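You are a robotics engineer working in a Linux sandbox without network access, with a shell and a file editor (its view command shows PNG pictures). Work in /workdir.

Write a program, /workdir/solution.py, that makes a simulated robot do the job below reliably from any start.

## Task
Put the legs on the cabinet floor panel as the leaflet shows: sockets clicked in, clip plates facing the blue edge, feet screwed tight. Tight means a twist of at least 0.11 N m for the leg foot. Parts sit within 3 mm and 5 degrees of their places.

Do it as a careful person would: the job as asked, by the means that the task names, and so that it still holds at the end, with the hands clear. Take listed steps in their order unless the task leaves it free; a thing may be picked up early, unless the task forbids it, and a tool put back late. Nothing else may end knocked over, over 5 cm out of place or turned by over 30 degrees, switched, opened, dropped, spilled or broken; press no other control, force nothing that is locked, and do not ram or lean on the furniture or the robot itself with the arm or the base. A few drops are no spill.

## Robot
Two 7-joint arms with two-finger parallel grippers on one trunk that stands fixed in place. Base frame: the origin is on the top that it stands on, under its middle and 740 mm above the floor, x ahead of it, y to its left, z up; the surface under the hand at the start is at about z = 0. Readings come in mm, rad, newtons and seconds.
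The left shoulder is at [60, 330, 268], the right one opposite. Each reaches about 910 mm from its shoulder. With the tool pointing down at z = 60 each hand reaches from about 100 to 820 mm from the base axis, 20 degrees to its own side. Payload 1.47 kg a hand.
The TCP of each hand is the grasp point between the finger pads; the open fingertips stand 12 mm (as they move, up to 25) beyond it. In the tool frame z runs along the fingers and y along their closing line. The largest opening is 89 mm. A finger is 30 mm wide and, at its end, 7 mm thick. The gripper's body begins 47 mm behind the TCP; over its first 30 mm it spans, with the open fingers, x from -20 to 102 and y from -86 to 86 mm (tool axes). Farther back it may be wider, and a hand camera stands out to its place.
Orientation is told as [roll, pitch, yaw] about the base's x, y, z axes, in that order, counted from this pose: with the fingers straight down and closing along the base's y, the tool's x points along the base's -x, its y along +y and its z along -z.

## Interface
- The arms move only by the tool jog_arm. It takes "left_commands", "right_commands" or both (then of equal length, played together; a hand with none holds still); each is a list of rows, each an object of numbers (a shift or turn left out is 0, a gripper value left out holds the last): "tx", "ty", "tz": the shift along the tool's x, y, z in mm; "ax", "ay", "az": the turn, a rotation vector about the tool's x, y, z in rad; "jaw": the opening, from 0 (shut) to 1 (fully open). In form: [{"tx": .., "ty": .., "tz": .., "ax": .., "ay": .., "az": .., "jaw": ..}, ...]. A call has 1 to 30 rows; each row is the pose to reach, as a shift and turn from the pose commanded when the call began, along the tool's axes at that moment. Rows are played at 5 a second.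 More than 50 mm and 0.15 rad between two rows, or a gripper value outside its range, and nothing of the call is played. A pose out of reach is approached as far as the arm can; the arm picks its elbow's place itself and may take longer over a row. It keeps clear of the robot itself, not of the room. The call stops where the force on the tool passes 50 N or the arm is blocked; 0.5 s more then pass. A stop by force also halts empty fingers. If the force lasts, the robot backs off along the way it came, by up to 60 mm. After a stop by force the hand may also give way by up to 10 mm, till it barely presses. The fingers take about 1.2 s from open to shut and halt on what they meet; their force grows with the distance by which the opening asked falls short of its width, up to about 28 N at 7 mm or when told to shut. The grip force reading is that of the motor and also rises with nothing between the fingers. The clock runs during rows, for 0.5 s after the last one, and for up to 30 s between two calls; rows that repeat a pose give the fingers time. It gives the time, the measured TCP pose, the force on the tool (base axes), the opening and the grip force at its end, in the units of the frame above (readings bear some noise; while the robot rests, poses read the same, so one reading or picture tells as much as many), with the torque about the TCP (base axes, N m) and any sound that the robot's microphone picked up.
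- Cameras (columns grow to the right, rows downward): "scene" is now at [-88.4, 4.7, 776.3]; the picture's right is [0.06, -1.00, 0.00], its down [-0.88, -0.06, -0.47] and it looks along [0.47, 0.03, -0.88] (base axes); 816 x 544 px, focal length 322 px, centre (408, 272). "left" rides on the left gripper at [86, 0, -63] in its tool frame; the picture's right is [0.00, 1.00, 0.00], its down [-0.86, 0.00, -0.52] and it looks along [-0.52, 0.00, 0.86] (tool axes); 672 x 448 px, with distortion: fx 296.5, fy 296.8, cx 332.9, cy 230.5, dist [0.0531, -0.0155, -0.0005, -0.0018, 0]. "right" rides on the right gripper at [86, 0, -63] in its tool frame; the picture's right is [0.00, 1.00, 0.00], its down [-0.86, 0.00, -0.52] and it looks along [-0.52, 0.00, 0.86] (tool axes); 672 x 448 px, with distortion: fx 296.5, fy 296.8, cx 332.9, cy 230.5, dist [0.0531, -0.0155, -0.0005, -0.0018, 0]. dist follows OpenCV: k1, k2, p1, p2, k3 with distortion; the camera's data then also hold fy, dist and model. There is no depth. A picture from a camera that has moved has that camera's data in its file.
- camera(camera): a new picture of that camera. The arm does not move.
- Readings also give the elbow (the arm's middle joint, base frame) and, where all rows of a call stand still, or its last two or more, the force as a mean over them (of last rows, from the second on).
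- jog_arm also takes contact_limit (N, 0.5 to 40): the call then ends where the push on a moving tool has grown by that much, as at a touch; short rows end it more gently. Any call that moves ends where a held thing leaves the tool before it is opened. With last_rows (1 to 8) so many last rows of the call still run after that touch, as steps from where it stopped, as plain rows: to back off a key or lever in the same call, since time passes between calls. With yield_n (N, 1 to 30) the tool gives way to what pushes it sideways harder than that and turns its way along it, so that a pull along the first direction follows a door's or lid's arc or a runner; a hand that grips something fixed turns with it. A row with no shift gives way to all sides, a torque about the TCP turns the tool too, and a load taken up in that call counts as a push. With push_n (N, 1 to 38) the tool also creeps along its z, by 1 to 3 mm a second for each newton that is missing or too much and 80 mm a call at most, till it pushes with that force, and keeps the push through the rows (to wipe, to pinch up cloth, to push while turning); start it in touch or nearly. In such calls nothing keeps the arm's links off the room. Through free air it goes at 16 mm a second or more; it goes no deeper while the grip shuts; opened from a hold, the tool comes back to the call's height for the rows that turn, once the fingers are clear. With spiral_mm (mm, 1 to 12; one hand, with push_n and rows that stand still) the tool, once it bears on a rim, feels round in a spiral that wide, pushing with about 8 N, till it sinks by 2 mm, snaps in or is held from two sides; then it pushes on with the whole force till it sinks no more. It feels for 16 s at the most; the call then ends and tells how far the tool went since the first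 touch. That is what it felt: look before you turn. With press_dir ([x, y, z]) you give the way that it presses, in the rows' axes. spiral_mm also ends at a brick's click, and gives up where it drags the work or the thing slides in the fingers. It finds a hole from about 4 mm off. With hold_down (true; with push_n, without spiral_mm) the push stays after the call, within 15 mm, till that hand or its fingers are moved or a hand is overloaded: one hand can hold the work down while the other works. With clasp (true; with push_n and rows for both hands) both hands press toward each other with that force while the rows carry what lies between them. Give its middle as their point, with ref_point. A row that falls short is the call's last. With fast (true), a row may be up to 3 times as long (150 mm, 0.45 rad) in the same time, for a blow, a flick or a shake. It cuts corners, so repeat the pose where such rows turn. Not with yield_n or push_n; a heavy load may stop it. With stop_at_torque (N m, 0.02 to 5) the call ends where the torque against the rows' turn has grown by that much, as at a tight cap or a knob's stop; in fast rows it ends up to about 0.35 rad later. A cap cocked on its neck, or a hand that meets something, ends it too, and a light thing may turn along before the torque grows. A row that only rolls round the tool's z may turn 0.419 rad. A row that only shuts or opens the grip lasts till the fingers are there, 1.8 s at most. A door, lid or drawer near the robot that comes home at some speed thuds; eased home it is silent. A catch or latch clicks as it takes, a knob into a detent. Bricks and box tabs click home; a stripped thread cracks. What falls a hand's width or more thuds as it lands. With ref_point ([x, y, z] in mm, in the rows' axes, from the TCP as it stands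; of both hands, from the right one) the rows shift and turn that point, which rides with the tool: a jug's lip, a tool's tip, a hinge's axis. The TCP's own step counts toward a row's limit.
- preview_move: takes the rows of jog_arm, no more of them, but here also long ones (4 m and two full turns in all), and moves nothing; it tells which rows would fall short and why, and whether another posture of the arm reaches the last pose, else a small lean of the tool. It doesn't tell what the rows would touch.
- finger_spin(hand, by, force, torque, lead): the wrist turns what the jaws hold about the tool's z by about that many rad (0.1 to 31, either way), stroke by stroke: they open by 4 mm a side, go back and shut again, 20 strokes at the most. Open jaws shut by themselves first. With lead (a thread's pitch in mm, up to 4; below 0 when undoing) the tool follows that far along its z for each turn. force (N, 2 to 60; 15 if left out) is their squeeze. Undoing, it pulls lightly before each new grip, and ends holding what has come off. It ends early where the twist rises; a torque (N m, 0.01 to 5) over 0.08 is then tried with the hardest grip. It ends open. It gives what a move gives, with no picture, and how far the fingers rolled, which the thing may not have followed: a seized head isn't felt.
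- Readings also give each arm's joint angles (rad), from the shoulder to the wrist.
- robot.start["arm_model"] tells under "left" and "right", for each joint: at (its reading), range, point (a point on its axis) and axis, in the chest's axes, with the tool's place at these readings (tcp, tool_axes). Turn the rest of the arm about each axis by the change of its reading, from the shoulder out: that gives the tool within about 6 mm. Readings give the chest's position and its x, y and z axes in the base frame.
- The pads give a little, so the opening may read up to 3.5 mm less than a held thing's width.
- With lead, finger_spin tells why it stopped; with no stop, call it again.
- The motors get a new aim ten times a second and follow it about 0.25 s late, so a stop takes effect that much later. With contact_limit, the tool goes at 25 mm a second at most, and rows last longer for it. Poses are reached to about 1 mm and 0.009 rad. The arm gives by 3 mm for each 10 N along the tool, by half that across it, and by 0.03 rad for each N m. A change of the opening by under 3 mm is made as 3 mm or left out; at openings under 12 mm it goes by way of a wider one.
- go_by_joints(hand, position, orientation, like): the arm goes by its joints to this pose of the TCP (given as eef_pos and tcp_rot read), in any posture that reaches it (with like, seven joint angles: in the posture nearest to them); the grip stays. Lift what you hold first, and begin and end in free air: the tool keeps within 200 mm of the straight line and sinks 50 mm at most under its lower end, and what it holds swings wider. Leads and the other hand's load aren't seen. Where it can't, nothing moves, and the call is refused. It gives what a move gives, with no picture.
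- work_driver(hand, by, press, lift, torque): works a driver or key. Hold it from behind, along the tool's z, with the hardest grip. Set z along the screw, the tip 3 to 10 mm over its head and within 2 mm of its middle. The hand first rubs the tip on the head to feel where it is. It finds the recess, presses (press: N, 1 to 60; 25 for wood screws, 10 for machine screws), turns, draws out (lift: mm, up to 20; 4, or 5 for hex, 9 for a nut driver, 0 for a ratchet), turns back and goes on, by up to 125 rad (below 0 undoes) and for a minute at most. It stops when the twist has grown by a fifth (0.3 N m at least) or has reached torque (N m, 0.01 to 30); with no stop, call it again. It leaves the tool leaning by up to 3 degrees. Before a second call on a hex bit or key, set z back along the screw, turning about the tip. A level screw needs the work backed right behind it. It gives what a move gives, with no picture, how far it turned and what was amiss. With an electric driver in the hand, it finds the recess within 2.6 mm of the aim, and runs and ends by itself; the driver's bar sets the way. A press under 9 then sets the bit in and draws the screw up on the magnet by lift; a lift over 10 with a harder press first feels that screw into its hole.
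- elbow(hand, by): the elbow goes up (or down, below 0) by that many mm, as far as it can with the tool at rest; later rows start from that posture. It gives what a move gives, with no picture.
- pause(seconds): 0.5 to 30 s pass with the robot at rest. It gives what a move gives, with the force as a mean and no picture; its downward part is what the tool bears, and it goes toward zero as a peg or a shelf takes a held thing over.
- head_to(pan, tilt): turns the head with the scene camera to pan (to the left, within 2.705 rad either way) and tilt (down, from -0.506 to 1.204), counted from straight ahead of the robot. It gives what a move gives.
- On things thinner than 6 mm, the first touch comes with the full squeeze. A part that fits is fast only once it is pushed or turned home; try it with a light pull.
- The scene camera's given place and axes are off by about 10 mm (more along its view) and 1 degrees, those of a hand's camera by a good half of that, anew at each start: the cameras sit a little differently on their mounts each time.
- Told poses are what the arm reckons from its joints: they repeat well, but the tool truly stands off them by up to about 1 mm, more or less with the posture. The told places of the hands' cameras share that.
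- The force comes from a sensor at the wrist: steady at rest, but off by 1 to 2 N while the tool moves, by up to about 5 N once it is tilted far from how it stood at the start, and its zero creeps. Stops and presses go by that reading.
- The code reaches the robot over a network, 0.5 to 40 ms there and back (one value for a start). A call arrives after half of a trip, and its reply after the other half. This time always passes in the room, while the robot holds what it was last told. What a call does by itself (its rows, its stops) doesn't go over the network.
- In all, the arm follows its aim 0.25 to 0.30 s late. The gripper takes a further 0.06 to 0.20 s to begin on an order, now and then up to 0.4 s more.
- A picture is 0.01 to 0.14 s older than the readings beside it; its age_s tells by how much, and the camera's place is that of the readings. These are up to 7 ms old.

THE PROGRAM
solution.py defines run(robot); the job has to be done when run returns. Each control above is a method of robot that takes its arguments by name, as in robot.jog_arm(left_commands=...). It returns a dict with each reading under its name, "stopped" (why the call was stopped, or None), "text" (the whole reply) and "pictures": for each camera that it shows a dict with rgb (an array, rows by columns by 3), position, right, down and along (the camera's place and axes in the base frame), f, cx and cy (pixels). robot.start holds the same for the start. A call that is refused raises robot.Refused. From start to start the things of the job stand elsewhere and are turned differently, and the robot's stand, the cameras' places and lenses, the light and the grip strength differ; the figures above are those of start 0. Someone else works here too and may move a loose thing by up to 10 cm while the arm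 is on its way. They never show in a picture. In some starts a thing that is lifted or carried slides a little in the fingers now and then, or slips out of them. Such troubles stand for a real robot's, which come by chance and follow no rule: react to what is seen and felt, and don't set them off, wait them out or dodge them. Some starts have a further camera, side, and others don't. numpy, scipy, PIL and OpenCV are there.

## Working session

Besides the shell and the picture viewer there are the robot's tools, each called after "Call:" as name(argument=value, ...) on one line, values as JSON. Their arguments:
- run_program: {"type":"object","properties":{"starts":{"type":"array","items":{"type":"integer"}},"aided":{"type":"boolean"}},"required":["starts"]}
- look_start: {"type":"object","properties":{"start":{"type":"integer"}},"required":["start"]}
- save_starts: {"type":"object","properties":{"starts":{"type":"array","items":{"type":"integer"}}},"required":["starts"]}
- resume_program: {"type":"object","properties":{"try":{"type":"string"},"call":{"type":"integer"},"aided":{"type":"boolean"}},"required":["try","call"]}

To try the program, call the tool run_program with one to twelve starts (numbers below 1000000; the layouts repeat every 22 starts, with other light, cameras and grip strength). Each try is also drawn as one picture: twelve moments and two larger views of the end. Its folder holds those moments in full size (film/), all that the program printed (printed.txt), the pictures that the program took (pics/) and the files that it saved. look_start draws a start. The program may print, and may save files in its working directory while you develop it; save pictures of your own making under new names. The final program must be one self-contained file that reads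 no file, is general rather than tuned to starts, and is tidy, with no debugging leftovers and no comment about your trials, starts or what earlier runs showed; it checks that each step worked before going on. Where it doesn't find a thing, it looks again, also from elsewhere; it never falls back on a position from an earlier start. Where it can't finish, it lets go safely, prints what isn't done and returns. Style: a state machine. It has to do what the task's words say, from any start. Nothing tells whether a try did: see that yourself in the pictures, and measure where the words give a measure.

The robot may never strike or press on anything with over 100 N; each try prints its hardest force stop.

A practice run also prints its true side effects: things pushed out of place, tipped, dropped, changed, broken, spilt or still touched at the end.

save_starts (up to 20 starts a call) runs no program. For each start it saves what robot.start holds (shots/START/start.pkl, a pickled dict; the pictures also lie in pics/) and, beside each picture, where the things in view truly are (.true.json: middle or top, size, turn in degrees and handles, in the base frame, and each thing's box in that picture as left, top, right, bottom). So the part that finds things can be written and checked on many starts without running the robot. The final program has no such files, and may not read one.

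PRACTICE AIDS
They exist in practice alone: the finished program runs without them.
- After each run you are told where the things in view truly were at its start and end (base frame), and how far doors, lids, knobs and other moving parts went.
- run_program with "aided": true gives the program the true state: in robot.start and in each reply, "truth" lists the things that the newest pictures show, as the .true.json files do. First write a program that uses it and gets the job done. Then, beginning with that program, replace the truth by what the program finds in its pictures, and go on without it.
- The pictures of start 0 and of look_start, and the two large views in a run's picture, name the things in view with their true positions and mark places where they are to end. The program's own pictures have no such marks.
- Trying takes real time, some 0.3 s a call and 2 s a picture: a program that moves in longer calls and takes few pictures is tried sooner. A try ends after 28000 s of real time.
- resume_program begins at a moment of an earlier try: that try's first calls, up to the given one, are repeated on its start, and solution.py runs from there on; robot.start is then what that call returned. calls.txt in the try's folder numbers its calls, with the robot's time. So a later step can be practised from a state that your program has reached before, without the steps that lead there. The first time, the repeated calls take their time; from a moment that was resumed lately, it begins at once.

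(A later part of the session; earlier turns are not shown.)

Call:
run_program(starts=[16,17,18,19,20,21,33,34], aided=true)

```text
start 16: the program ran to its end; ended at 2008 s after 1136 calls; force stops 0; side effects: none; picture: runs/029_start16/film.png
truly, at the start (base frame, mm): cabinet leg middle [364.0, 602.0, 52.0], turned 92.0 degrees; toe kick clip middle [107.0, 199.0, 10.0], turned 8.0 degrees; cabinet leg middle [386.0, -118.0, 52.0], turned 149.0 degrees; toe kick clip middle [244.0, -111.0, 10.0], turned -70.0 degrees; cabinet leg middle [209.0, -406.0, 52.0], turned 96.0 degrees; leg foot middle [121.0, 76.0, 19.0], turned 9.0 degrees; leg socket middle [374.0, -409.0, 18.0], turned -33.0 degrees; leg foot middle [99.0, -205.0, 19.0], turned 137.0 degrees; leg foot middle [495.0, 400.0, 19.0], turned -1.0 degrees; leg socket middle [469.0, -222.0, 18.0], turned -23.0 degrees; leg foot middle [312.0, -258.0, 19.0], turned 116.0 degrees; leaflet middle [579.0, 74.0, 133.0], turned -90.0 degrees
truly, at the end (base frame, mm): cabinet leg middle [225.0, 260.0, 78.0], turned -24.0 degrees; toe kick clip middle [218.0, 260.0, 53.0], turned -91.0 degrees; cabinet leg middle [395.0, 260.0, 78.0], turned 113.0 degrees; toe kick clip middle [219.0, -20.0, 53.0], turned -92.0 degrees; cabinet leg middle [395.0, -20.0, 78.0], turned -14.0 degrees; cabinet leg middle [225.0, -20.0, 78.0], turned 55.0 degrees; leg socket middle [395.0, 260.0, 26.0], turned -65.0 degrees; leg foot middle [225.0, -20.0, 125.0], turned 127.0 degrees; leg socket middle [225.0, -20.0, 26.0], turned 57.0 degrees; leg foot middle [395.0, -20.0, 125.0], turned 136.0 degrees; leg socket middle [395.0, -20.0, 26.0], turned 168.0 degrees; leg foot middle [225.0,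 260.0, 125.0], turned -71.0 degrees; leg socket middle [225.0, 260.0, 26.0], turned -22.0 degrees; leg foot middle [395.0, 260.0, 125.0], turned 84.0 degrees
Setback: the socket slipped out of the fingers
Setback: the leg slipped out of the fingers
Setback: the right arm has no free way
Setback: the clip slipped out of the fingers
Setback: go_by_joints was refused: it found no way there; nothing moved
Setback: the foot slipped out of the fingers
All parts are fitted.

start 17: the program ran to its end; ended at 1999 s after 1186 calls; force stops 0; side effects: none; picture: runs/029_start17/film.png
truly, at the start (base frame, mm): cabinet leg middle [439.0, 289.0, 52.0], turned 67.0 degrees; toe kick clip middle [272.0, 523.0, 10.0], turned -156.0 degrees; cabinet leg middle [384.0, -302.0, 52.0], turned 61.0 degrees; toe kick clip middle [197.0, -207.0, 10.0], turned 45.0 degrees; cabinet leg middle [346.0, 395.0, 52.0], turned 60.0 degrees; cabinet leg middle [331.0, -237.0, 52.0], turned -81.0 degrees; leg socket middle [169.0, 207.0, 18.0], turned 41.0 degrees; leg foot middle [239.0, 394.0, 19.0], turned 111.0 degrees; leg socket middle [413.0, -392.0, 18.0], turned -50.0 degrees; leg foot middle [551.0, -315.0, 19.0], turned -169.0 degrees; leg socket middle [434.0, 391.0, 18.0], turned 169.0 degrees; leg foot middle [577.0, 563.0, 19.0], turned 150.0 degrees; leg socket middle [542.0, -220.0, 18.0], turned -62.0 degrees; leg foot middle [183.0, -382.0, 19.0], turned -38.0 degrees; leaflet middle [600.0, 54.0, 133.0], turned -90.0 degrees
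truly, at the end (base frame, mm): cabinet leg middle [445.0, 210.0, 78.0], turned -35.0 degrees; toe kick clip middle [269.0, 210.0, 53.0], turned -91.0 degrees; cabinet leg middle [445.0, -70.0, 78.0], turned 60.0 degrees; toe kick clip middle [269.0, -70.0, 53.0], turned -90.0 degrees; cabinet leg middle [275.0, 210.0, 78.0], turned -15.0 degrees; cabinet leg middle [275.0, -70.0, 78.0], turned 28.0 degrees; leg socket middle [445.0, 210.0, 26.0], turned 57.0 degrees; leg foot middle [445.0, 210.0, 125.0], turned -71.0 degrees; leg socket middle [445.0, -70.0, 26.0], turned 150.0 degrees; leg foot middle [275.0, -70.0, 134.0], turned -108.0 degrees; leg socket middle [275.0, 210.0, 26.0], turned 77.0 degrees; leg foot middle [275.0, 210.0, 125.0], turned 88.0 degrees; leg socket middle [275.0, -70.0, 26.0], turned 28.0 degrees; leg foot middle [276.0, -70.0, 172.0], turned -160.0 degrees
s asked; the commanded pose now lies on the row's line, as far along as the tool got
Setback: the right arm did not arrive: stopped in row 3 (right hand): the force on the tool changed by as much as was asked; the commanded pose now lies on the row's line, as far along as the tool got
Setback: the left arm did not arrive: stopped in row 3 (left hand): the force on the tool changed by as much as was asked; the commanded pose now lies on the row's line, as far along as the tool got
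Setback: the left arm did not arrive: stopped in row 3 (left hand): the force on the tool changed by as much as was asked; the commanded pose now lies on the row's line, as far along as the tool got
Setback: the left arm did not arrive: stopped in row 3 (left hand): the force on the tool changed by as much as was asked; the commanded pose now lies on the row's line, as far along as the tool got
Setback: the left arm did not arrive: stopped in row 3 (left hand): the force on the tool changed by as much as was asked; the commanded pose now lies on the row's line, as far along as the tool got
Setback: the left arm did not arrive: stopped in row 3 (left hand): the force on the tool changed by as much as was asked; the commanded pose now lies on the row's line, as far along as the tool got
Setback: the left arm did not arrive: stopped in row 3 (left hand): the force on the tool changed by as much as was asked; the commanded pose now lies on the row's line, as far along as the tool got
Setback: the left arm did not arrive: stopped in row 3 (left hand): the force on the tool changed by as much as was asked; the commanded pose now lies on the row's line, as far along as the tool got
Setback: the left arm did not arrive: stopped in row 3 (left hand): the force on the tool changed by as much as was asked; the commanded pose now lies on the row's line, as far along as the tool got
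Setback: the left arm did not arrive: stopped in row 3 (left hand): the force on the tool changed by as much as was asked; the commanded pose now lies on the row's line, as far along as the tool got
Setback: the left arm did not arrive: stopped in row 3 (left hand): the force on the tool changed by as much as was asked; the commanded pose now lies on the row's line, as far along as the tool got
Setback: the left arm did not arrive: stopped in row 3 (left hand): the force on the tool changed by as much as was asked; the commanded pose now lies on the row's line, as far along as the tool got
Not done: foot 2, foot 4

start 18: the program ran to its end; ended at 446 s after 335 calls; force stops 0; side effects: none; picture: runs/029_start18/film.png
truly, at the start (base frame, mm): cabinet leg middle [305.0, 485.0, 52.0], turned 33.0 degrees; toe kick clip middle [229.0, 412.0, 10.0], turned 2.0 degrees; cabinet leg middle [166.0, -310.0, 52.0], turned 117.0 degrees; toe kick clip middle [471.0, -240.0, 10.0], turned 35.0 degrees; cabinet leg middle [320.0, 382.0, 52.0], turned 165.0 degrees; cabinet leg middle [29.0, -112.0, 52.0], turned 73.0 degrees; leg socket middle [44.0, 224.0, 18.0], turned -169.0 degrees; leg socket middle [225.0, -145.0, 18.0], turned 78.0 degrees; leg foot middle [319.0, -382.0, 19.0], turned 176.0 degrees; leg socket middle [-15.0, 447.0, 18.0], turned 24.0 degrees; leg foot middle [441.0, 383.0, 19.0], turned 94.0 degrees; leg socket middle [130.0, -177.0, 18.0], turned 52.0 degrees; leg foot middle [-23.0, -228.0, 19.0], turned -156.0 degrees; leaflet middle [507.0, 80.0, 133.0], turned -90.0 degrees
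truly, at the end (base frame, mm): cabinet leg middle [305.0, 485.0, 52.0], turned 33.0 degrees; toe kick clip middle [229.0, 412.0, 10.0], turned 2.0 degrees; cabinet leg middle [166.0, -310.0, 52.0], turned 117.0 degrees; toe kick clip middle [471.0, -240.0, 10.0], turned 35.0 degrees; cabinet leg middle [320.0, 382.0, 52.0], turned 165.0 degrees; cabinet leg middle [29.0, -112.0, 52.0], turned 73.0 degrees; leg socket middle [44.0, 224.0, 18.0], turned -169.0 degrees; leg foot middle [137.0, 469.0, 19.0], turned 93.0 degrees; leg socket middle [175.0, -20.0, 26.0], turned 78.0 degrees; leg foot middle [319.0, -382.0, 19.0], turned 176.0 degrees; leg socket middle [-15.0, 447.0, 18.0], turned 24.0 degrees; leg foot middle [441.0, 383.0, 19.0], turned 94.0 degrees; leg socket middle [226.0, 80.0, 37.0], turned 143.0 degrees; leg foot middle [-23.0, -228.0, 19.0], turned -156.0 degrees
Setback: the socket slipped out of the fingers
Setback: go_by_joints was refused: it found no way there; nothing moved
Setback: go_by_joints was refused: it found no way there; nothing moved
Setback: the right arm has no free way
Setback: the right arm has no free way
Setback: the right arm has no free way
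Setback: the right arm has no free way
Setback: the right arm has no free way
Setback: the right arm has no free way
Setback: the right arm has no free way
Setback: the right arm has no free way
Setback: the right arm has no free way
Setback: the right arm has no free way
Setback: the right arm has no free way
Setback: the right arm has no free way
Setback: the right arm has no free way
Setback: the right arm has no free way
Setback: the right arm has no free way
Setback: the right arm has no free way
Setback: the right arm has no free way
Setback: the right arm has no free way
Setback: the right arm has no free way
Setback: the right arm has no free way
Setback: the right arm has no free way
Setback: the right arm has no free way
Setback: the right arm has no free way
Setback: the right arm has no free way
Setback: the right arm has no free way
Setback: the right arm has no free way
Setback: the right arm has no free way
Setback: the right arm has no free way
Setback: the right arm has no free way
Setback: the right arm has no free way
Setback: the right arm has no free way
Setback: the right arm has no free way
Setback: the right arm has no free way
Setback: the right arm has no free way
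Setback: the right arm has no free way
Setback: the right arm has no free way
Setback: the right arm has no free way
Setback: the right arm has no free way
Not done: socket 1, socket 3, socket 4, leg 1, leg 2, leg 3, leg 4, clip 1, clip 2, foot 1, foot 2, foot 3, foot 4

start 19: the program ran to its end; ended at 578 s after 424 calls; force stops 0; side effects: none; picture: runs/029_start19/film.png
truly, at the start (base frame, mm): cabinet leg middle [347.0, 328.0, 52.0], turned -114.0 degrees; toe kick clip middle [64.0, 223.0, 10.0], turned -76.0 degrees; cabinet leg middle [263.0, -151.0, 52.0], turned 163.0 degrees; toe kick clip middle [181.0, -301.0, 10.0], turned 0.0 degrees; cabinet leg middle [571.0, 420.0, 52.0], turned 147.0 degrees; cabinet leg middle [453.0, -342.0, 52.0], turned -79.0 degrees; leg socket middle [154.0, 51.0, 18.0], turned 11.0 degrees; leg foot middle [239.0, 535.0, 19.0], turned 81.0 degrees; leg socket middle [279.0, -297.0, 18.0], turned -34.0 degrees; leg foot middle [663.0, -222.0, 19.0], turned 160.0 degrees; leg socket middle [403.0, 455.0, 18.0], turned -5.0 degrees; leg foot middle [267.0, 447.0, 19.0], turned 6.0 degrees; leg socket middle [84.0, -201.0, 18.0], turned -64.0 degrees; leg foot middle [407.0, -205.0, 19.0], turned 44.0 degrees; leaflet middle [627.0, 62.0, 133.0], turned -91.0 degrees
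truly, at the end (base frame, mm): cabinet leg middle [347.0, 328.0, 52.0], turned -114.0 degrees; toe kick clip middle [64.0, 223.0, 10.0], turned -76.0 degrees; cabinet leg middle [263.0, -151.0, 52.0], turned 163.0 degrees; toe kick clip middle [181.0, -301.0, 10.0], turned 0.0 degrees; cabinet leg middle [571.0, 420.0, 52.0], turned 147.0 degrees; cabinet leg middle [453.0, -342.0, 52.0], turned -79.0 degrees; leg socket middle [445.0, -70.0, 26.0], turned 12.0 degrees; leg foot middle [239.0, 535.0, 19.0], turned 81.0 degrees; leg socket middle [275.0, -70.0, 26.0], turned 56.0 degrees; leg foot middle [663.0, -222.0, 19.0], turned 160.0 degrees; leg socket middle [275.0, 210.0, 26.0], turned -95.0 degrees; leg foot middle [267.0, 447.0, 19.0], turned 6.0 degrees; leg socket middle [74.0, -34.0, 27.0], turned 144.0 degrees; leg foot middle [407.0, -205.0, 19.0], turned 44.0 degrees
Setback: the socket slipped out of the fingers
Setback: the right arm did not arrive: stopped (right hand): the arm was blocked; the commanded pose is now the measured one
Not done: socket 3, leg 1, leg 2, leg 3, leg 4, clip 1, clip 2, foot 1, foot 2, foot 3, foot 4

start 20: the program ran to its end; ended at 1298 s after 806 calls; force stops 0; side effects: none; picture: runs/029_start20/film.png
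truly, at the start (base frame, mm): cabinet leg middle [440.0, 358.0, 52.0], turned -129.0 degrees; toe kick clip middle [90.0, 125.0, 10.0], turned -141.0 degrees; cabinet leg middle [485.0, -347.0, 52.0], turned -89.0 degrees; toe kick clip middle [595.0, -290.0, 10.0], turned 165.0 degrees; cabinet leg middle [473.0, 252.0, 52.0], turned 48.0 degrees; cabinet leg middle [649.0, -428.0, 52.0], turned -139.0 degrees; leg socket middle [204.0, 354.0, 18.0], turned -44.0 degrees; leg foot middle [337.0, 429.0, 19.0], turned 136.0 degrees; leg socket middle [372.0, -457.0, 18.0], turned 35.0 degrees; leg foot middle [464.0, -264.0, 19.0], turned -145.0 degrees; leg socket middle [383.0, 274.0, 18.0], turned 173.0 degrees; leg foot middle [271.0, 221.0, 19.0], turned 58.0 degrees; leg socket middle [208.0, -426.0, 18.0], turned -47.0 degrees; leg foot middle [304.0, -268.0, 19.0], turned -34.0 degrees; leaflet middle [630.0, -25.0, 133.0], turned -89.0 degrees
truly, at the end (base frame, mm): cabinet leg middle [275.0, 110.0, 78.0], turned -152.0 degrees; toe kick clip middle [90.0, 125.0, 10.0], turned -141.0 degrees; cabinet leg middle [55.0, -59.0, 19.0], turned -56.0 degrees; toe kick clip middle [595.0, -290.0, 10.0], turned 165.0 degrees; cabinet leg middle [445.0, 110.0, 78.0], turned -79.0 degrees; cabinet leg middle [275.0, -170.0, 78.0], turned -8.0 degrees; leg socket middle [445.0, 110.0, 26.0], turned 11.0 degrees; leg foot middle [337.0, 429.0, 19.0], turned 136.0 degrees; leg socket middle [445.0, -170.0, 26.0], turned 125.0 degrees; leg foot middle [464.0, -264.0, 19.0], turned -145.0 degrees; leg socket middle [275.0, -170.0, 26.0], turned 172.0 degrees; leg foot middle [271.0, 221.0, 19.0], turned 58.0 degrees; leg socket middle [275.0, 110.0, 26.0],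 turned 28.0 degrees; leg foot middle [304.0, -268.0, 19.0], turned -34.0 degrees
Setback: the socket slipped out of the fingers
Setback: the leg slipped out of the fingers
Not done: leg 4, clip 1, clip 2, foot 1, foot 2, foot 3, foot 4

start 21: the program ran to its end; ended at 1871 s after 1172 calls; force stops 0; side effects: none; picture: runs/029_start21/film.png
truly, at the start (base frame, mm): cabinet leg middle [291.0, 292.0, 52.0], turned 167.0 degrees; toe kick clip middle [463.0, 406.0, 10.0], turned 114.0 degrees; cabinet leg middle [626.0, -204.0, 52.0], turned -59.0 degrees; toe kick clip middle [165.0, -264.0, 10.0], turned -112.0 degrees; cabinet leg middle [466.0, 533.0, 52.0], turned 104.0 degrees; cabinet leg middle [325.0, -284.0, 52.0], turned 26.0 degrees; leg socket middle [282.0, 378.0, 18.0], turned -133.0 degrees; leg foot middle [67.0, 232.0, 19.0], turned -1.0 degrees; leg socket middle [455.0, -338.0, 18.0], turned 43.0 degrees; leg foot middle [418.0, -198.0, 19.0], turned -136.0 degrees; leg socket middle [363.0, 533.0, 18.0], turned 66.0 degrees; leg foot middle [213.0, 482.0, 19.0], turned 89.0 degrees; leg socket middle [338.0, -415.0, 18.0], turned 125.0 degrees; leg foot middle [612.0, -284.0, 19.0], turned 153.0 degrees; leaflet middle [617.0, 66.0, 133.0], turned -86.0 degrees
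truly, at the end (base frame, mm): cabinet leg middle [445.0, 210.0, 78.0], turned -116.0 degrees; toe kick clip middle [268.0, 210.0, 53.0], turned -90.0 degrees; cabinet leg middle [445.0, -70.0, 78.0], turned -43.0 degrees; toe kick clip middle [268.0, -70.0, 53.0], turned -89.0 degrees; cabinet leg middle [275.0, -70.0, 78.0], turned 131.0 degrees; cabinet leg middle [275.0, 210.0, 78.0], turned -5.0 degrees; leg socket middle [445.0, -70.0, 26.0], turned -43.0 degrees; leg foot middle [445.0, -70.0, 134.0], turned -97.0 degrees; leg socket middle [275.0, -70.0, 26.0], turned 133.0 degrees; leg foot middle [275.0, 210.0, 125.0], turned -138.0 degrees; leg socket middle [445.0, 210.0, 26.0], turned -114.0 degrees; leg foot middle [445.0, 210.0, 125.0], turned -65.0 degrees; leg socket middle [275.0, 210.0, 26.0], turned -3.0 degrees; leg foot middle [275.0, -70.0, 125.0], turned -151.0 degrees
Setback: the socket slipped out of the fingers
Setback: the leg slipped out of the fingers
Setback: the left arm did not arrive: it fell short
Setback: the clip slipped out of the fingers
Setback: the foot slipped out of the fingers
Not done: foot 4

start 33: the program ran to its end; ended at 950 s after 640 calls; force stops 0; side effects: none; picture: runs/029_start33/film.png
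truly, at the start (base frame, mm): cabinet leg middle [383.0, 615.0, 52.0], turned 101.0 degrees; cabinet leg middle [324.0, -237.0, 52.0], turned -45.0 degrees; toe kick clip middle [55.0, -132.0, 10.0], turned 94.0 degrees; cabinet leg middle [182.0, 552.0, 52.0], turned 80.0 degrees; cabinet leg middle [53.0, -204.0, 52.0], turned -85.0 degrees; leg socket middle [292.0, 568.0, 18.0], turned -23.0 degrees; leg foot middle [53.0, 228.0, 19.0], turned -119.0 degrees; leg socket middle [231.0, -320.0, 18.0], turned -106.0 degrees; leg foot middle [144.0, -68.0, 19.0], turned -55.0 degrees; leg socket middle [540.0, 462.0, 18.0], turned -110.0 degrees; leg socket middle [240.0, -168.0, 18.0], turned -82.0 degrees; leg foot middle [411.0, -185.0, 19.0], turned -70.0 degrees; leaflet middle [525.0, 131.0, 133.0], turned -93.0 degrees
truly, at the end (base frame, mm): cabinet leg middle [175.0, 310.0, 78.0], turned 66.0 degrees; toe kick clip middle [165.0, 398.0, 10.0], turned 128.0 degrees; cabinet leg middle [345.0, 310.0, 78.0], turned -78.0 degrees; toe kick clip middle [55.0, -132.0, 10.0], turned 94.0 degrees; cabinet leg middle [94.0, 179.0, 19.0], turned 3.0 degrees; cabinet leg middle [175.0, 30.0, 78.0], turned 161.0 degrees; leg socket middle [175.0, 310.0, 26.0], turned 156.0 degrees; leg foot middle [35.0, 231.0, 19.0], turned -138.0 degrees; leg socket middle [345.0, 30.0, 26.0], turned -101.0 degrees; leg foot middle [144.0, -68.0, 19.0], turned -55.0 degrees; leg socket middle [175.0, 30.0, 26.0], turned -110.0 degrees; leg foot middle [72.0, 432.0, 19.0], turned 33.0 degrees; leg socket middle [345.0, 310.0, 26.0], turned -78.0 degrees; leg foot middle [411.0, -185.0, 19.0], turned -70.0 degrees
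Setback: the socket slipped out of the fingers
Setback: the socket slipped out of the fingers
Setback: the leg slipped out of the fingers
Not done: leg 4, clip 1, clip 2, foot 1, foot 2, foot 3, foot 4

start 34: the program ran to its end; ended at 1600 s after 980 calls; force stops 0; side effects: none; picture: runs/029_start34/film.png
truly, at the start (base frame, mm): cabinet leg middle [352.0, 261.0, 52.0], turned -71.0 degrees; toe kick clip middle [358.0, 380.0, 10.0], turned 137.0 degrees; cabinet leg middle [386.0, -309.0, 52.0], turned 82.0 degrees; toe kick clip middle [265.0, -389.0, 10.0], turned -69.0 degrees; cabinet leg middle [603.0, 336.0, 52.0], turned -25.0 degrees; cabinet leg middle [86.0, -197.0, 52.0], turned -142.0 degrees; leg foot middle [139.0, 181.0, 19.0], turned -44.0 degrees; leg socket middle [286.0, -484.0, 18.0], turned -10.0 degrees; leg foot middle [182.0, -211.0, 19.0], turned 166.0 degrees; leg socket middle [519.0, 452.0, 18.0], turned 101.0 degrees; leg foot middle [182.0, 364.0, 19.0], turned 69.0 degrees; leg socket middle [289.0, -278.0, 18.0], turned -170.0 degrees; leg foot middle [421.0, -420.0, 19.0], turned 27.0 degrees; leaflet middle [578.0, 41.0, 133.0], turned -89.0 degrees
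truly, at the end (base frame, mm): cabinet leg middle [395.0, 160.0, 78.0], turned -159.0 degrees; toe kick clip middle [219.0, 163.0, 53.0], turned -112.0 degrees; cabinet leg middle [225.0, -120.0, 78.0], turned -172.0 degrees; toe kick clip middle [218.0, -120.0, 53.0], turned 90.0 degrees; cabinet leg middle [225.0, 160.0, 78.0], turned -170.0 degrees; cabinet leg middle [396.0, -120.0, 78.0], turned 151.0 degrees; leg socket middle [395.0, 160.0, 26.0], turned -157.0 degrees; leg foot middle [225.0, 160.0, 125.0], turned -167.0 degrees; leg socket middle [395.0, -120.0, 26.0], turned -29.0 degrees; leg foot middle [395.0, 160.0, 125.0], turned -70.0 degrees; leg socket middle [225.0, 160.0, 26.0], turned 12.0 degrees; leg foot middle [396.0, -120.0, 134.0], turned 99.0 degrees; leg socket middle [225.0, -120.0, 26.0], turned -80.0 degrees; leg foot middle [225.0, -120.0, 125.0], turned 85.0 degrees; leaflet middle [587.0, 37.0, 133.0], turned -87.0 degrees
Setback: the socket slipped out of the fingers
Setback: the leg slipped out of the fingers
Setback: the clip slipped out of the fingers
Setback: the foot slipped out of the fingers
Setback: the left arm did not arrive: it fell short
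Setback: the left arm did not arrive: it fell short
Setback: the left arm did not arrive: it fell short
Setback: the left arm has no free way
Not done: foot 4
```

```bash
cd /workdir; cat > dev/st.sh <<'E'
#!/bin/sh
# states of a try from a line on: st.sh tag first count
grep -n "^==\|PRINT" /workdir/runs/$1/debug.txt | awk -F: -v a=$2 '$1>=a' | head -${3:-40} | sed -e 's/ cpu[0-9]*//' -e 's/== //' -e 's/PRINT Setback//' | cut -c1-100 | tr '\n' '|'; echo
E
cat > dev/ln.sh <<'E'
#!/bin/sh
sed -n "$2,$3p" /workdir/runs/$1/debug.txt | grep -v " look$" | sed -e 's/ T\[[^]]*\]//' -e 's/^ *//' -e 's/: the force on the tool changed.*/ touch/' | cut -c1-${4:-150}
E
chmod +x dev/*.sh; for s in 17 21 34; do n=$(grep -n "injected drop foot" runs/029_start$s/debug.txt | cut -d: -f1); echo "--- $s $n"; dev/st.sh 029_start$s $((n-20)) 44; done
```

```text
--- 17 850
831:choose|835:pick right foot [551.5, -314.5, 0.0] hole 1 lean 0 room 17 op 67|847:aim|850:PRINT injected drop foot [274.9, -69.9, 249.4]|854:: the foot slipped out of the fingers|855:recover|858:search|881:choose|883:pick left foot [239.4, 393.7, 0.0] hole None lean 20 room 17 op 67|896:put_down|906:choose|908:pick left foot [359.9, 70.1, 19.0] hole 2 lean 0 room 17 op 67|920:aim|925:insert|930:start_thread|933:screw|1027:check|1031:regrip|1034:screw|1059:check|1063:choose|1067:pick right foot [182.1, -382.0, 0.0] hole None lean 20 room 17 op 67|1079:put_down|1089:choose|1091:pick right foot [359.9, 70.1, 19.0] hole 1 lean 0 room 17 op 67|1104:aim|1109:insert|1111:: the right arm did not arrive: stopped in row 3 (right hand): the force on the tool changed by|1112:recover|1114:aim|1119:insert|1121:: the right arm did not arrive: stopped in row 3 (right hand): the force on the tool changed by|1122:recover|1124:aim|1129:insert|1131::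 the right arm did not arrive: stopped in row 3 (right hand): the force on the tool changed by|1132:recover|1134:aim|1135:put_down|1144:choose|1146:pick right foot [359.9, 70.1, 19.0] hole 1 lean 0 room 17 op 67|1160:aim|1165:insert|1167:: the right arm did not arrive: stopped in row 3 (right hand): the force on the tool changed by|
--- 21 1283
1267:choose|1269:pick left foot [359.6, 69.8, 19.0] hole 3 lean 0 room 17 op 67|1281:aim|1283:PRINT injected drop foot [443.4, -67.6, 248.6]|1287:: the foot slipped out of the fingers|1288:recover|1291:search|1314:choose|1316:search|1337:choose|1339:search|1360:choose|1362:search|1383:choose|1385:search|1406:choose|1408:search|1429:choose|1431:search|1452:choose|1454:search|1475:choose|1477:search|1498:choose|1500:search|1501:finish|1502:PRINT Not done: foot 4|
--- 34 960
942:choose|944:pick right foot [310.0, 20.2, 19.0] hole 3 lean 0 room 17 op 67|958:aim|960:PRINT injected drop foot [347.9, -22.5, 192.3]|964:: the foot slipped out of the fingers|965:recover|968:search|991:choose|993:inspect|1004:choose|1006:pick left foot [376.0, 57.3, 56.7] hole None lean 40 room 17 op 54|1020:put_down|1030:choose|1032:inspect|1043:choose|1045:pick left foot [339.1, 33.4, 38.6] hole None lean 10 room 17 op 67|1057:put_down|1067:choose|1069:pick left foot [270.0, 20.2, 19.0] hole 2 lean 0 room 17 op 67|1084:aim|1089:insert|1094:start_thread|1097:screw|1161:check|1165:choose|1167:pick left foot [182.2, 365.4, 0.0] hole None lean 20 room 17 op 67|1181:put_down|1192:choose|1194:pick left foot [310.0, 20.2, 19.0] hole 3 lean 0 room 17 op 67|1209:aim|1214:insert|1222:start_thread|1226:screw|1229:: the left arm did not arrive: it fell short|1230:recover|1234:check|1238:regrip|1244:screw|1247:: the left arm did not arrive: it fell short|1248:recover|1252:check|1256:regrip|1261::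 the left arm did not arrive: it fell short|1262:recover|
```

```bash
cd /workdir; dev/ln.sh 029_start34 1209 1290 170; dev/st.sh 029_start34 1262 30
```

```text
== aim cpu118
937 t1543 l go_  [395.6 -119.7 249.4] [0.1 0.0 -80.3] F[-0.2 0.3 -0.4] op54.0  
load foot s0.99 in tool [-0.01, -0.67, 43.87] ax[0.0, 0.2] yaw10.0 moved [0.1, 0.3, -0.3] [-0.0, 0.0, -0.0]
panel [0.85, -0.35, -0.06] -0.02
== insert cpu118
939 t1547 l jog3 cont8 [395.6 -120.3 178.7] [0.1 -0.1 -79.9] F[-0.2 0.3 -0.6] op54.0  
940 t1548 l jog2  [396.8 -119.9 178.9] [0.1 -0.1 -79.9] F[-0.2 0.0 -0.6] op54.0  
941 t1549 l jog2  [395.7 -120.1 178.7] [0.2 -0.1 -79.9] F[-0.2 0.2 -0.8] op54.0  
942 t1550 l jog2  [396.8 -119.9 179.6] [0.2 -0.1 -79.9] F[-0.3 0.4 -0.9] op54.0  
943 t1553 l jog16 cont4 [396.6 -120.0 163.0] [0.1 -0.1 -79.9] F[0.2 -0.4 0.7] op54.0  
944 t1555 l jog16 cont4 [396.3 -120.3 158.7] [0.0 0.1 -79.9] F[-1.0 -0.9 1.4] op54.0 stopped in row 8 (left hand) touch
945 t1556 l jog3  [396.3 -120.5 158.7] [0.0 0.1 -79.9] F[-1.9 0.9 5.9] op54.0  
== start_thread cpu118
946 t1557 l jog2  [396.2 -120.6 158.7] [0.0 0.1 -79.9] F[-1.8 0.7 4.5] op54.0  
947 t1558 l jog2  [396.5 -120.4 158.7] [-0.2 0.1 -79.9] F[-1.4 -0.5 1.4] op54.0  
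948 t1559 l jog1  [396.4 -120.4 158.7] [0.4 0.0 -79.9] F[0.2 -0.3 0.9] op66.4  
== screw cpu118
949 t1560 l jog1  [396.5 -120.2 158.5] [-0.2 0.1 -80.4] F[0.1 -0.2 0.5] op66.4  
950 t1563 l jog13  [396.9 -119.1 157.8] [0.3 -0.2 -19.1] F[0.0 -0.4 0.7] op66.4  
PRINT Setback: the left arm did not arrive: it fell short
== recover cpu118
951 t1565 l jog1  [395.6 -119.2 158.8] [0.3 -0.2 -19.1] F[0.1 -0.3 0.6] op78.4  
952 t1567 l jog6  [395.6 -119.5 239.3] [0.4 -0.2 -19.1] F[0.2 0.1 0.3] op78.4  
953 t1568 l jog1  [395.7 -119.4 239.5] [0.4 -0.2 -19.1] F[0.2 -0.4 0.5] op88.8  
== check cpu118
panel [-0.56, 0.42, -0.01] 0.01
fitted foot 3 s0.95 off [-0.1, 0.3, 8.2] [-0.4, -0.1, 0.0]
== regrip cpu118
955 t1569 l jog1  [395.7 -119.4 239.5] [0.4 -0.2 -19.1] F[0.1 -0.4 0.4] op64.8  
956 t1570 l jog1  [396.2 -119.1 264.7] [0.4 -0.2 -19.0] F[0.4 -0.1 0.7] op64.8  
957 t1571 l jog1  [395.8 -119.9 289.6] [0.4 -0.3 -19.1] F[0.1 -0.0 0.5] op64.8  
958 t1572 l jog1  [395.7 -118.3 313.1] [0.5 -0.2 -19.5] F[0.3 -0.1 0.6] op64.8  
959 t1576 l go_  [396.2 -120.0 228.4] [0.3 0.0 -80.4] F[0.0 -0.2 0.3] op64.8  
== screw cpu119
960 t1579 l jog3 cont8 [396.5 -120.4 158.3] [0.3 0.0 -80.3] F[0.3 -0.5 0.6] op64.8  
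961 t1583 l jog12  [396.6 -119.0 157.9] [0.3 0.4 -18.7] F[0.1 -0.4 0.6] op64.8  
PRINT Setback: the left arm did not arrive: it fell short
== recover cpu119
962 t1584 l jog1  [395.6 -120.0 157.8] [0.3 0.4 -18.7] F[0.4 -0.3 0.6] op76.8  
963 t1586 l jog6  [395.1 -119.6 239.7] [0.3 0.4 -18.7] F[0.2 0.1 0.4] op76.8  
964 t1587 l jog1  [395.1 -119.6 239.8] [0.3 0.4 -18.7] F[0.4 -0.1 0.5] op88.8  
== check cpu119
panel [-0.3, 0.55, -0.01] 0.02
fitted foot 3 s0.95 off [-0.1, 0.3, 8.1] [-0.3, -0.1, -0.0]
== regrip cpu119
966 t1589 l jog1  [395.1 -119.6 239.7] [0.3 0.4 -18.7] F[0.4 -0.1 0.5] op64.8  
967 t1590 l jog1  [394.9 -119.5 264.1] [0.4 0.3 -18.7] F[0.1 -0.1 0.9] op64.8  
968 t1590 l jog1  [395.4 -119.2 289.1] [0.4 0.3 -18.7] F[0.2 -0.3 0.5] op64.8  
969 t1591 l jog1  [394.4 -119.2 297.6] [0.3 0.2 -19.1] F[0.4 -0.2 0.5] op64.8  
PRINT Setback: the left arm did not arrive: it fell short
== recover cpu119
970 t1592 l jog1  [394.4 -119.2 297.6] [0.3 0.2 -19.1] F[0.5 -0.3 0.6] op76.8  
971 t1593 l jog1  [394.4 -119.2 297.6] [0.3 0.2 -19.1] F[0.3 -0.2 0.4] op76.8  
972 t1594 l jog1  [394.4 -119.2 297.5] [0.3 0.2 -19.1] F[0.4 -0.2 0.3] op88.8  
== check cpu119
panel [-0.16, 0.67, -0.01] 0.04
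fitted foot 3 s0.95 off [-0.3, 0.2, 7.8] [-0.2, -0.3, -0.0]
== regrip cpu119
974 t1595 l jog1  [394.4 -119.2 297.5] [0.3 0.2 -19.1] F[0.4 -0.2 0.5] op64.8  
PRINT Setback: the left arm has no free way
== recover cpu119
975 t1596 l jog1  [394.4 -119.2 297.5] [0.3 0.2 -19.1] F[0.3 -0.5 0.4] op76.8  
976 t1597 l jog1  [394.4 -119.2 297.5] [0.3 0.2 -19.1] F[0.6 -0.1 0.4] op76.8  
977 t1598 l jog1  [394.4 -119.2 297.4] [0.3 0.2 -19.1] F[0.3 -0.0 0.5] op88.8  
== check cpu119
panel [-0.16, 0.71, -0.01] 0.04
fitted foot 3 s0.95 off [-0.3, 0.2, 7.7] [-0.2, -0.2, 0.0]
== finish cpu119
979 t1599 l jog1  [394.4 -119.2 297.4] [0.3 0.2 -19.1] F[0.4 -0.1 0.5] op88.8  
980 t1600 l jog1  [394.5 -119.3 301.8] [0.3 0.2 -19.1] F[0.3 -0.2 0.6] op88.8  
PRINT Not done: foot 4
1262:recover|1266:check|1270:regrip|1272:: the left arm has no free way|1273:recover|1277:check|1281:finish|1284:PRINT Not done: foot 4|
```

```bash
cd /workdir; dev/ln.sh 029_start17 925 1062 140 | grep -v "jog1 \|jog2 " | head -60
```

```text
== insert cpu91
692 t1113 l jog3 cont8 [445.2 209.8 177.7] [0.1 0.0 79.9] F[0.4 -0.0 -0.7] op53.3  
693 t1117 l jog16 cont4 [445.1 209.8 162.6] [0.1 0.0 79.9] F[-0.1 -0.2 -0.1] op53.3  
694 t1118 l jog15 cont4 [445.5 209.5 158.1] [0.0 0.0 79.9] F[-0.1 -0.3 0.6] op53.3 stopped in row 6 (left hand) touch
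695 t1120 l jog3  [445.8 209.4 158.1] [0.1 -0.1 79.9] F[-1.7 0.3 6.5] op53.3  
== start_thread cpu91
== screw cpu91
699 t1126 l jog13  [445.1 210.5 158.3] [0.0 -0.1 169.7] F[0.4 0.2 0.5] op65.5  
701 t1132 l jog18 stop0.3 [444.9 209.2 157.6] [0.1 -0.6 42.4] F[0.9 0.9 2.5] op53.3  
702 t1134 l jog7 stop0.3 [445.1 209.7 157.0] [0.0 0.0 -10.2] F[1.3 1.2 2.1] op53.3  
704 t1139 l jog18  [445.1 209.9 156.3] [-0.1 -0.4 117.4] F[-0.4 -0.4 0.0] op64.8  
705 t1141 l jog7  [445.4 209.8 156.8] [0.2 -0.1 169.9] F[-0.1 -0.2 -0.1] op64.8  
707 t1148 l jog18 stop0.3 [445.0 209.6 156.1] [0.2 -0.2 42.1] F[0.2 -0.2 0.4] op53.3  
708 t1150 l jog7 stop0.3 [445.1 209.7 155.6] [0.2 -0.1 -10.1] F[-1.0 2.4 3.0] op53.3  
710 t1155 l jog18  [445.4 210.2 154.8] [-0.1 -0.5 117.1] F[-0.1 -0.2 0.0] op64.8  
711 t1157 l jog7  [444.9 210.3 155.3] [-0.1 0.3 170.1] F[0.1 -0.2 -0.1] op64.8  
713 t1164 l jog18 stop0.3 [444.8 209.7 154.6] [-0.2 -0.2 42.0] F[1.2 1.5 3.0] op53.3  
714 t1166 l jog7 stop0.3 [445.3 209.3 154.1] [0.0 0.2 -10.0] F[1.2 2.5 2.4] op53.3  
716 t1171 l jog18  [445.9 210.7 153.3] [0.1 0.1 117.4] F[0.0 0.3 0.2] op64.8  
717 t1173 l jog7  [444.9 209.1 154.0] [-0.1 -0.2 169.8] F[-0.3 0.4 -0.3] op64.8  
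720 t1180 l jog18 stop0.3 [445.5 210.0 153.1] [-0.2 -0.2 42.0] F[-1.1 -0.4 3.7] op52.7  
721 t1182 l jog7 stop0.3 [444.8 209.2 152.7] [0.2 -0.2 -10.0] F[1.4 0.4 3.1] op52.7  
723 t1188 l jog18  [445.3 210.0 151.7] [-0.1 -0.1 117.7] F[0.0 -0.3 0.3] op64.8  
724 t1190 l jog7  [445.8 210.0 152.6] [-0.1 0.0 169.7] F[-0.4 0.1 0.4] op64.8  
729 t1199 l jog18 stop0.3 [445.4 209.2 151.4] [0.3 -0.4 42.4] F[-0.4 1.8 0.3] op52.7  
730 t1200 l jog7 stop0.3 [444.9 209.5 150.9] [0.1 -0.2 -10.1] F[1.5 2.6 0.8] op52.7  
732 t1206 l jog18  [445.9 209.7 150.2] [0.2 -0.2 117.1] F[-0.2 -0.4 -0.2] op64.4  
733 t1208 l jog7  [444.9 210.5 150.9] [-0.1 0.0 169.8] F[-0.4 -0.5 -0.5] op64.4  
735 t1214 l jog18 stop0.3 [445.2 209.9 150.2] [-0.1 0.0 41.9] F[-0.8 -0.4 3.2] op52.7  
736 t1216 l jog7 stop0.3 [444.8 209.6 149.8] [0.1 -0.2 -9.6] F[1.0 2.2 2.7] op52.7  
738 t1221 l jog18  [445.5 210.1 149.3] [0.1 -0.3 117.4] F[-0.1 0.3 0.3] op64.8  
739 t1223 l jog7  [445.5 209.9 149.1] [0.2 -0.2 169.7] F[0.3 0.3 0.4] op64.4  
741 t1229 l jog18 stop0.3 [445.1 209.9 149.1] [0.1 -0.2 44.2] F[-0.7 1.7 0.2] op53.6  
742 t1232 l jog8 stop0.3 [444.0 209.7 149.3] [0.0 -0.2 -11.0] F[-1.3 3.3 -0.3] op53.3  
744 t1237 l jog18  [445.3 209.0 150.0] [0.0 -0.2 117.1] F[-0.1 -0.2 0.1] op64.8  
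745 t1239 l jog7  [445.3 210.7 148.9] [0.1 -0.2 170.0] F[0.0 0.0 -0.5] op64.8  
748 t1246 l jog18 stop0.3 [444.4 208.8 149.0] [0.0 -0.1 44.1] F[-1.7 1.0 0.7] op53.6  
749 t1248 l jog8 stop0.3 [444.8 209.9 149.4] [0.1 0.0 -10.8] F[0.2 1.0 -0.2] op53.3  
751 t1254 l jog18  [445.2 209.3 148.7] [-0.2 0.0 117.3] F[0.3 -0.1 -0.1] op64.8  
752 t1256 l jog7  [444.9 210.5 149.5] [0.2 -0.1 169.9] F[0.2 0.1 0.0] op64.8  
754 t1259 l jog18 stop0.3 [446.1 209.9 149.8] [0.1 -0.1 166.0] F[0.5 -0.6 -0.1] op53.6 stopped in row 4 (left hand): the torque grew by the 
772 t1280 l jog18 stop0.3 [445.0 209.7 149.3] [0.0 -0.3 44.1] F[-0.3 0.7 0.4] op53.6  
773 t1283 l jog8 stop0.3 [444.6 209.8 148.9] [0.2 0.2 -10.8] F[-1.1 2.8 -0.4] op53.3  
775 t1288 l jog18  [445.1 210.4 148.7] [0.1 0.1 117.3] F[0.0 0.2 -0.1] op64.8  
776 t1290 l jog7  [445.8 209.2 150.0] [-0.1 -0.3 169.9] F[0.1 0.1 0.3] op64.8  
781 t1299 l jog18 stop0.3 [445.0 209.8 149.1] [-0.1 -0.2 44.0] F[1.1 0.0 0.3] op53.6  
782 t1302 l jog8 stop0.3 [444.4 209.6 148.6] [0.1 -0.2 -10.6] F[0.1 2.9 0.5] op53.3  
784 t1307 l jog18  [445.6 210.1 149.7] [0.1 -0.3 117.4] F[0.1 0.2 -0.1] op64.8  
785 t1309 l jog7  [445.5 210.0 149.3] [-0.2 0.0 169.7] F[0.0 0.2 -0.1] op64.8  
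787 t1315 l jog18 stop0.3 [445.2 209.6 149.5] [0.1 -0.1 43.9] F[-0.5 1.3 0.5] op53.6  
788 t1318 l jog8 stop0.3 [444.1 209.9 149.1] [0.0 0.0 -10.7] F[-1.2 3.0 0.8] op53.3  
790 t1320 l jog4  [443.5 209.5 238.9] [-0.4 -0.2 -11.7] F[0.4 -0.4 -0.1] op64.8  
== check cpu92
panel [-0.0, -0.15, 0.0] 0.0
fitted foot 2 s0.93 off [0.0, -0.0, 0.2] [0.1, 0.0, -0.0]
== regrip cpu92
793 t1324 l go_  [445.3 209.5 219.2] [0.1 -0.2 80.0] F[0.4 0.0 0.2] op64.8  
== screw cpu92
794 t1327 l jog3 cont8 [445.7 209.1 149.8] [0.0 -0.2 79.9] F[0.2 -0.3 -0.2] op64.8  
795 t1330 l jog13  [444.8 210.5 150.1] [0.2 0.0 169.5] F[0.1 0.0 0.0] op64.8  
```

```bash
cd /workdir; sed -n '984,1062p' runs/029_start17/debug.txt | grep -v " look$" | sed -e 's/^ *//' | cut -c1-125 | grep -v "op64.[48]"; grep -n "^950\|^ *950" runs/029_start34/calls.txt | cut -c1-600
```

```text
748 t1246 l jog18 stop0.3 [444.4 208.8 149.0] [0.0 -0.1 44.1] F[-1.7 1.0 0.7] T[-0.01 0.04 1.08] op53.6  
749 t1248 l jog8 stop0.3 [444.8 209.9 149.4] [0.1 0.0 -10.8] F[0.2 1.0 -0.2] T[-0.01 0.10 0.65] op53.3  
753 t1258 l jog1  [444.8 210.6 149.6] [0.1 -0.1 169.9] F[-0.2 -0.1 0.1] T[0.01 -0.01 0.00] op53.3  
754 t1259 l jog18 stop0.3 [446.1 209.9 149.8] [0.1 -0.1 166.0] F[0.5 -0.6 -0.1] T[-0.08 -0.07 -0.06] op53.6 stopped in row 4 
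755 t1260 l jog2  [446.0 210.0 149.8] [0.2 0.0 165.9] F[-0.2 -0.1 0.1] T[-0.04 -0.06 -0.04] op53.6  
756 t1261 l jog2  [446.0 210.0 149.8] [0.2 -0.1 165.4] F[-0.4 -0.3 0.0] T[0.01 -0.04 0.01] op53.6  
757 t1262 l jog2  [446.0 210.0 149.8] [0.2 -0.1 164.9] F[-0.3 -0.3 -0.1] T[0.04 -0.01 0.01] op53.6  
758 t1263 l jog2  [446.0 210.0 149.8] [0.1 -0.1 164.4] F[-0.3 0.0 0.0] T[0.02 0.00 0.01] op53.6  
759 t1264 l jog2  [445.9 210.1 149.8] [0.1 -0.1 163.9] F[-0.1 -0.1 0.0] T[0.05 0.00 0.00] op53.6  
760 t1264 l jog2  [446.0 210.1 149.8] [0.1 -0.1 163.4] F[-0.3 -0.2 -0.2] T[0.06 -0.05 0.00] op53.6  
761 t1266 l jog2  [446.0 210.0 149.8] [0.1 -0.1 163.0] F[0.0 -0.2 -0.2] T[0.01 -0.02 0.01] op53.6  
762 t1266 l jog2  [446.0 209.9 149.8] [0.1 -0.1 162.5] F[-0.3 -0.5 0.1] T[0.02 -0.05 0.01] op53.6  
763 t1267 l jog2  [446.1 209.9 149.8] [0.1 -0.1 161.8] F[-0.3 -0.4 0.1] T[0.02 -0.07 0.05] op53.6  
764 t1268 l jog2  [446.1 209.8 149.8] [0.1 -0.1 161.6] F[-0.3 -0.7 0.1] T[0.05 -0.04 0.19] op53.6  
765 t1269 l jog2  [446.1 209.8 149.8] [0.1 -0.1 161.2] F[-0.3 -0.5 0.0] T[0.02 -0.04 0.20] op53.6  
766 t1270 l jog2  [446.1 209.8 149.7] [0.1 -0.1 160.5] F[-0.4 -0.4 0.2] T[0.02 -0.05 0.21] op53.6  
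767 t1271 l jog2  [446.1 209.7 149.7] [0.1 -0.1 160.2] F[-0.5 -0.5 0.1] T[0.05 -0.07 0.20] op53.6  
768 t1272 l jog2  [446.1 209.8 149.7] [0.1 -0.1 159.8] F[-0.6 -0.6 0.0] T[0.02 -0.07 0.37] op53.6  
769 t1273 l jog1  [446.1 209.8 149.7] [0.1 -0.1 159.3] F[-0.3 0.0 0.0] T[0.01 -0.05 0.00] op65.2  
770 t1274 l jog2  [444.8 210.4 149.2] [0.1 -0.1 169.7] F[-0.4 -0.2 0.0] T[0.03 -0.06 0.00] op65.2  
771 t1276 l jog1  [444.8 210.3 149.3] [0.1 -0.1 169.7] F[0.1 -0.1 0.4] T[0.00 0.02 0.01] op53.3  
772 t1280 l jog18 stop0.3 [445.0 209.7 149.3] [0.0 -0.3 44.1] F[-0.3 0.7 0.4] T[0.04 0.08 1.06] op53.6  
773 t1283 l jog8 stop0.3 [444.6 209.8 148.9] [0.2 0.2 -10.8] F[-1.1 2.8 -0.4] T[-0.01 0.02 0.70] op53.3  
780 t1295 l jog1  [444.9 210.2 150.5] [-0.1 -0.3 169.8] F[-0.2 -0.2 0.1] T[0.03 0.00 0.00] op53.3  
781 t1299 l jog18 stop0.3 [445.0 209.8 149.1] [-0.1 -0.2 44.0] F[1.1 0.0 0.3] T[0.04 0.07 1.04] op53.6  
782 t1302 l jog8 stop0.3 [444.4 209.6 148.6] [0.1 -0.2 -10.6] F[0.1 2.9 0.5] T[0.05 0.06 0.67] op53.3  
786 t1311 l jog1  [445.5 209.8 149.5] [-0.2 0.0 169.6] F[0.1 0.0 0.2] T[0.00 0.03 0.00] op53.3  
787 t1315 l jog18 stop0.3 [445.2 209.6 149.5] [0.1 -0.1 43.9] F[-0.5 1.3 0.5] T[0.06 0.04 1.02] op53.6  
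788 t1318 l jog8 stop0.3 [444.1 209.9 149.1] [0.0 0.0 -10.7] F[-1.2 3.0 0.8] T[0.10 0.05 0.70] op53.3  
== check cpu92
panel [-0.0, -0.15, 0.0] 0.0
fitted foot 2 s0.93 off [0.0, -0.0, 0.2] [0.1, 0.0, -0.0]
== regrip cpu92
== screw cpu92
796 t1332 l jog1  [444.9 210.4 150.3] [0.1 0.0 169.6] F[-0.1 -0.4 0.1] T[0.04 0.01 0.00] op53.3  
797 t1336 l jog18 stop0.3 [444.6 209.4 148.9] [0.0 -0.2 44.0] F[-2.7 0.2 0.7] T[-0.02 0.07 1.08] op53.6  
798 t1339 l jog8 stop0.3 [444.8 209.7 149.0] [0.1 0.0 -10.9] F[-1.1 2.8 0.1] T[0.11 0.03 0.71] op53.3  
802 t1348 l jog1  [444.7 210.5 148.8] [0.1 0.0 170.0] F[0.0 -0.2 0.0] T[0.02 0.03 0.00] op53.3  
803 t1349 l jog18 stop0.3 [445.5 209.7 149.0] [0.0 -0.2 168.2] F[-0.5 0.1 0.0] T[0.06 0.06 -0.09] op53.3 stopped in row 3 (le
804 t1350 l jog2  [445.5 209.8 149.0] [0.0 -0.1 167.8] F[0.2 0.0 0.1] T[0.03 0.05 0.01] op53.3  
805 t1351 l jog2  [445.6 209.8 149.0] [0.0 -0.1 167.3] F[0.2 0.0 0.0] T[0.01 0.01 0.00] op53.3  
806 t1352 l jog2  [445.6 209.8 149.0] [0.0 -0.1 166.8] F[0.3 -0.1 -0.1] T[-0.01 0.06 0.00] op53.3  
807 t1353 l jog2  [445.6 209.8 149.0] [0.0 -0.1 166.3] F[0.3 0.0 -0.2] T[0.00 0.06 0.01] op53.3  
808 t1354 l jog2  [445.6 209.8 149.0] [0.0 -0.1 165.8] F[0.2 -0.1 -0.1] T[0.02 0.05 0.01] op53.3  
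809 t1355 l jog2  [445.6 209.8 149.0] [0.0 -0.1 165.3] F[0.1 -0.2 0.1] T[0.03 0.04 0.00] op53.3  
810 t1356 l jog2  [445.6 209.8 149.0] [0.0 -0.1 164.8] F[0.1 0.0 0.1] T[0.03 0.04 0.01] op53.3  
811 t1357 l jog2  [445.5 209.8 149.0] [0.0 -0.1 164.3] F[-0.1 -0.1 0.1] T[0.01 0.06 0.02] op53.3  
812 t1358 l jog2  [445.5 209.8 149.0] [0.0 -0.1 164.0] F[-0.3 -0.3 0.2] T[0.03 0.03 0.10] op53.3  
813 t1359 l jog2  [445.4 209.8 149.0] [0.0 -0.1 163.9] F[-0.1 -0.4 0.0] T[0.02 0.03 0.20] op53.3  
814 t1360 l jog2  [445.4 209.8 149.0] [0.0 -0.1 163.2] F[-0.3 -0.1 0.0] T[-0.01 0.00 0.19] op53.3  
815 t1361 l jog2  [445.4 209.8 149.0] [0.0 -0.1 163.1] F[-0.1 -0.1 -0.2] T[-0.02 0.01 0.28] op53.3  
== check cpu92
panel [0.54, -0.09, -0.01] 0.0
fitted foot 2 s0.88 off [-0.0, 0.2, 0.3] [-0.2, -0.0, 0.0]
950:950 1563.4 s jog_arm
```

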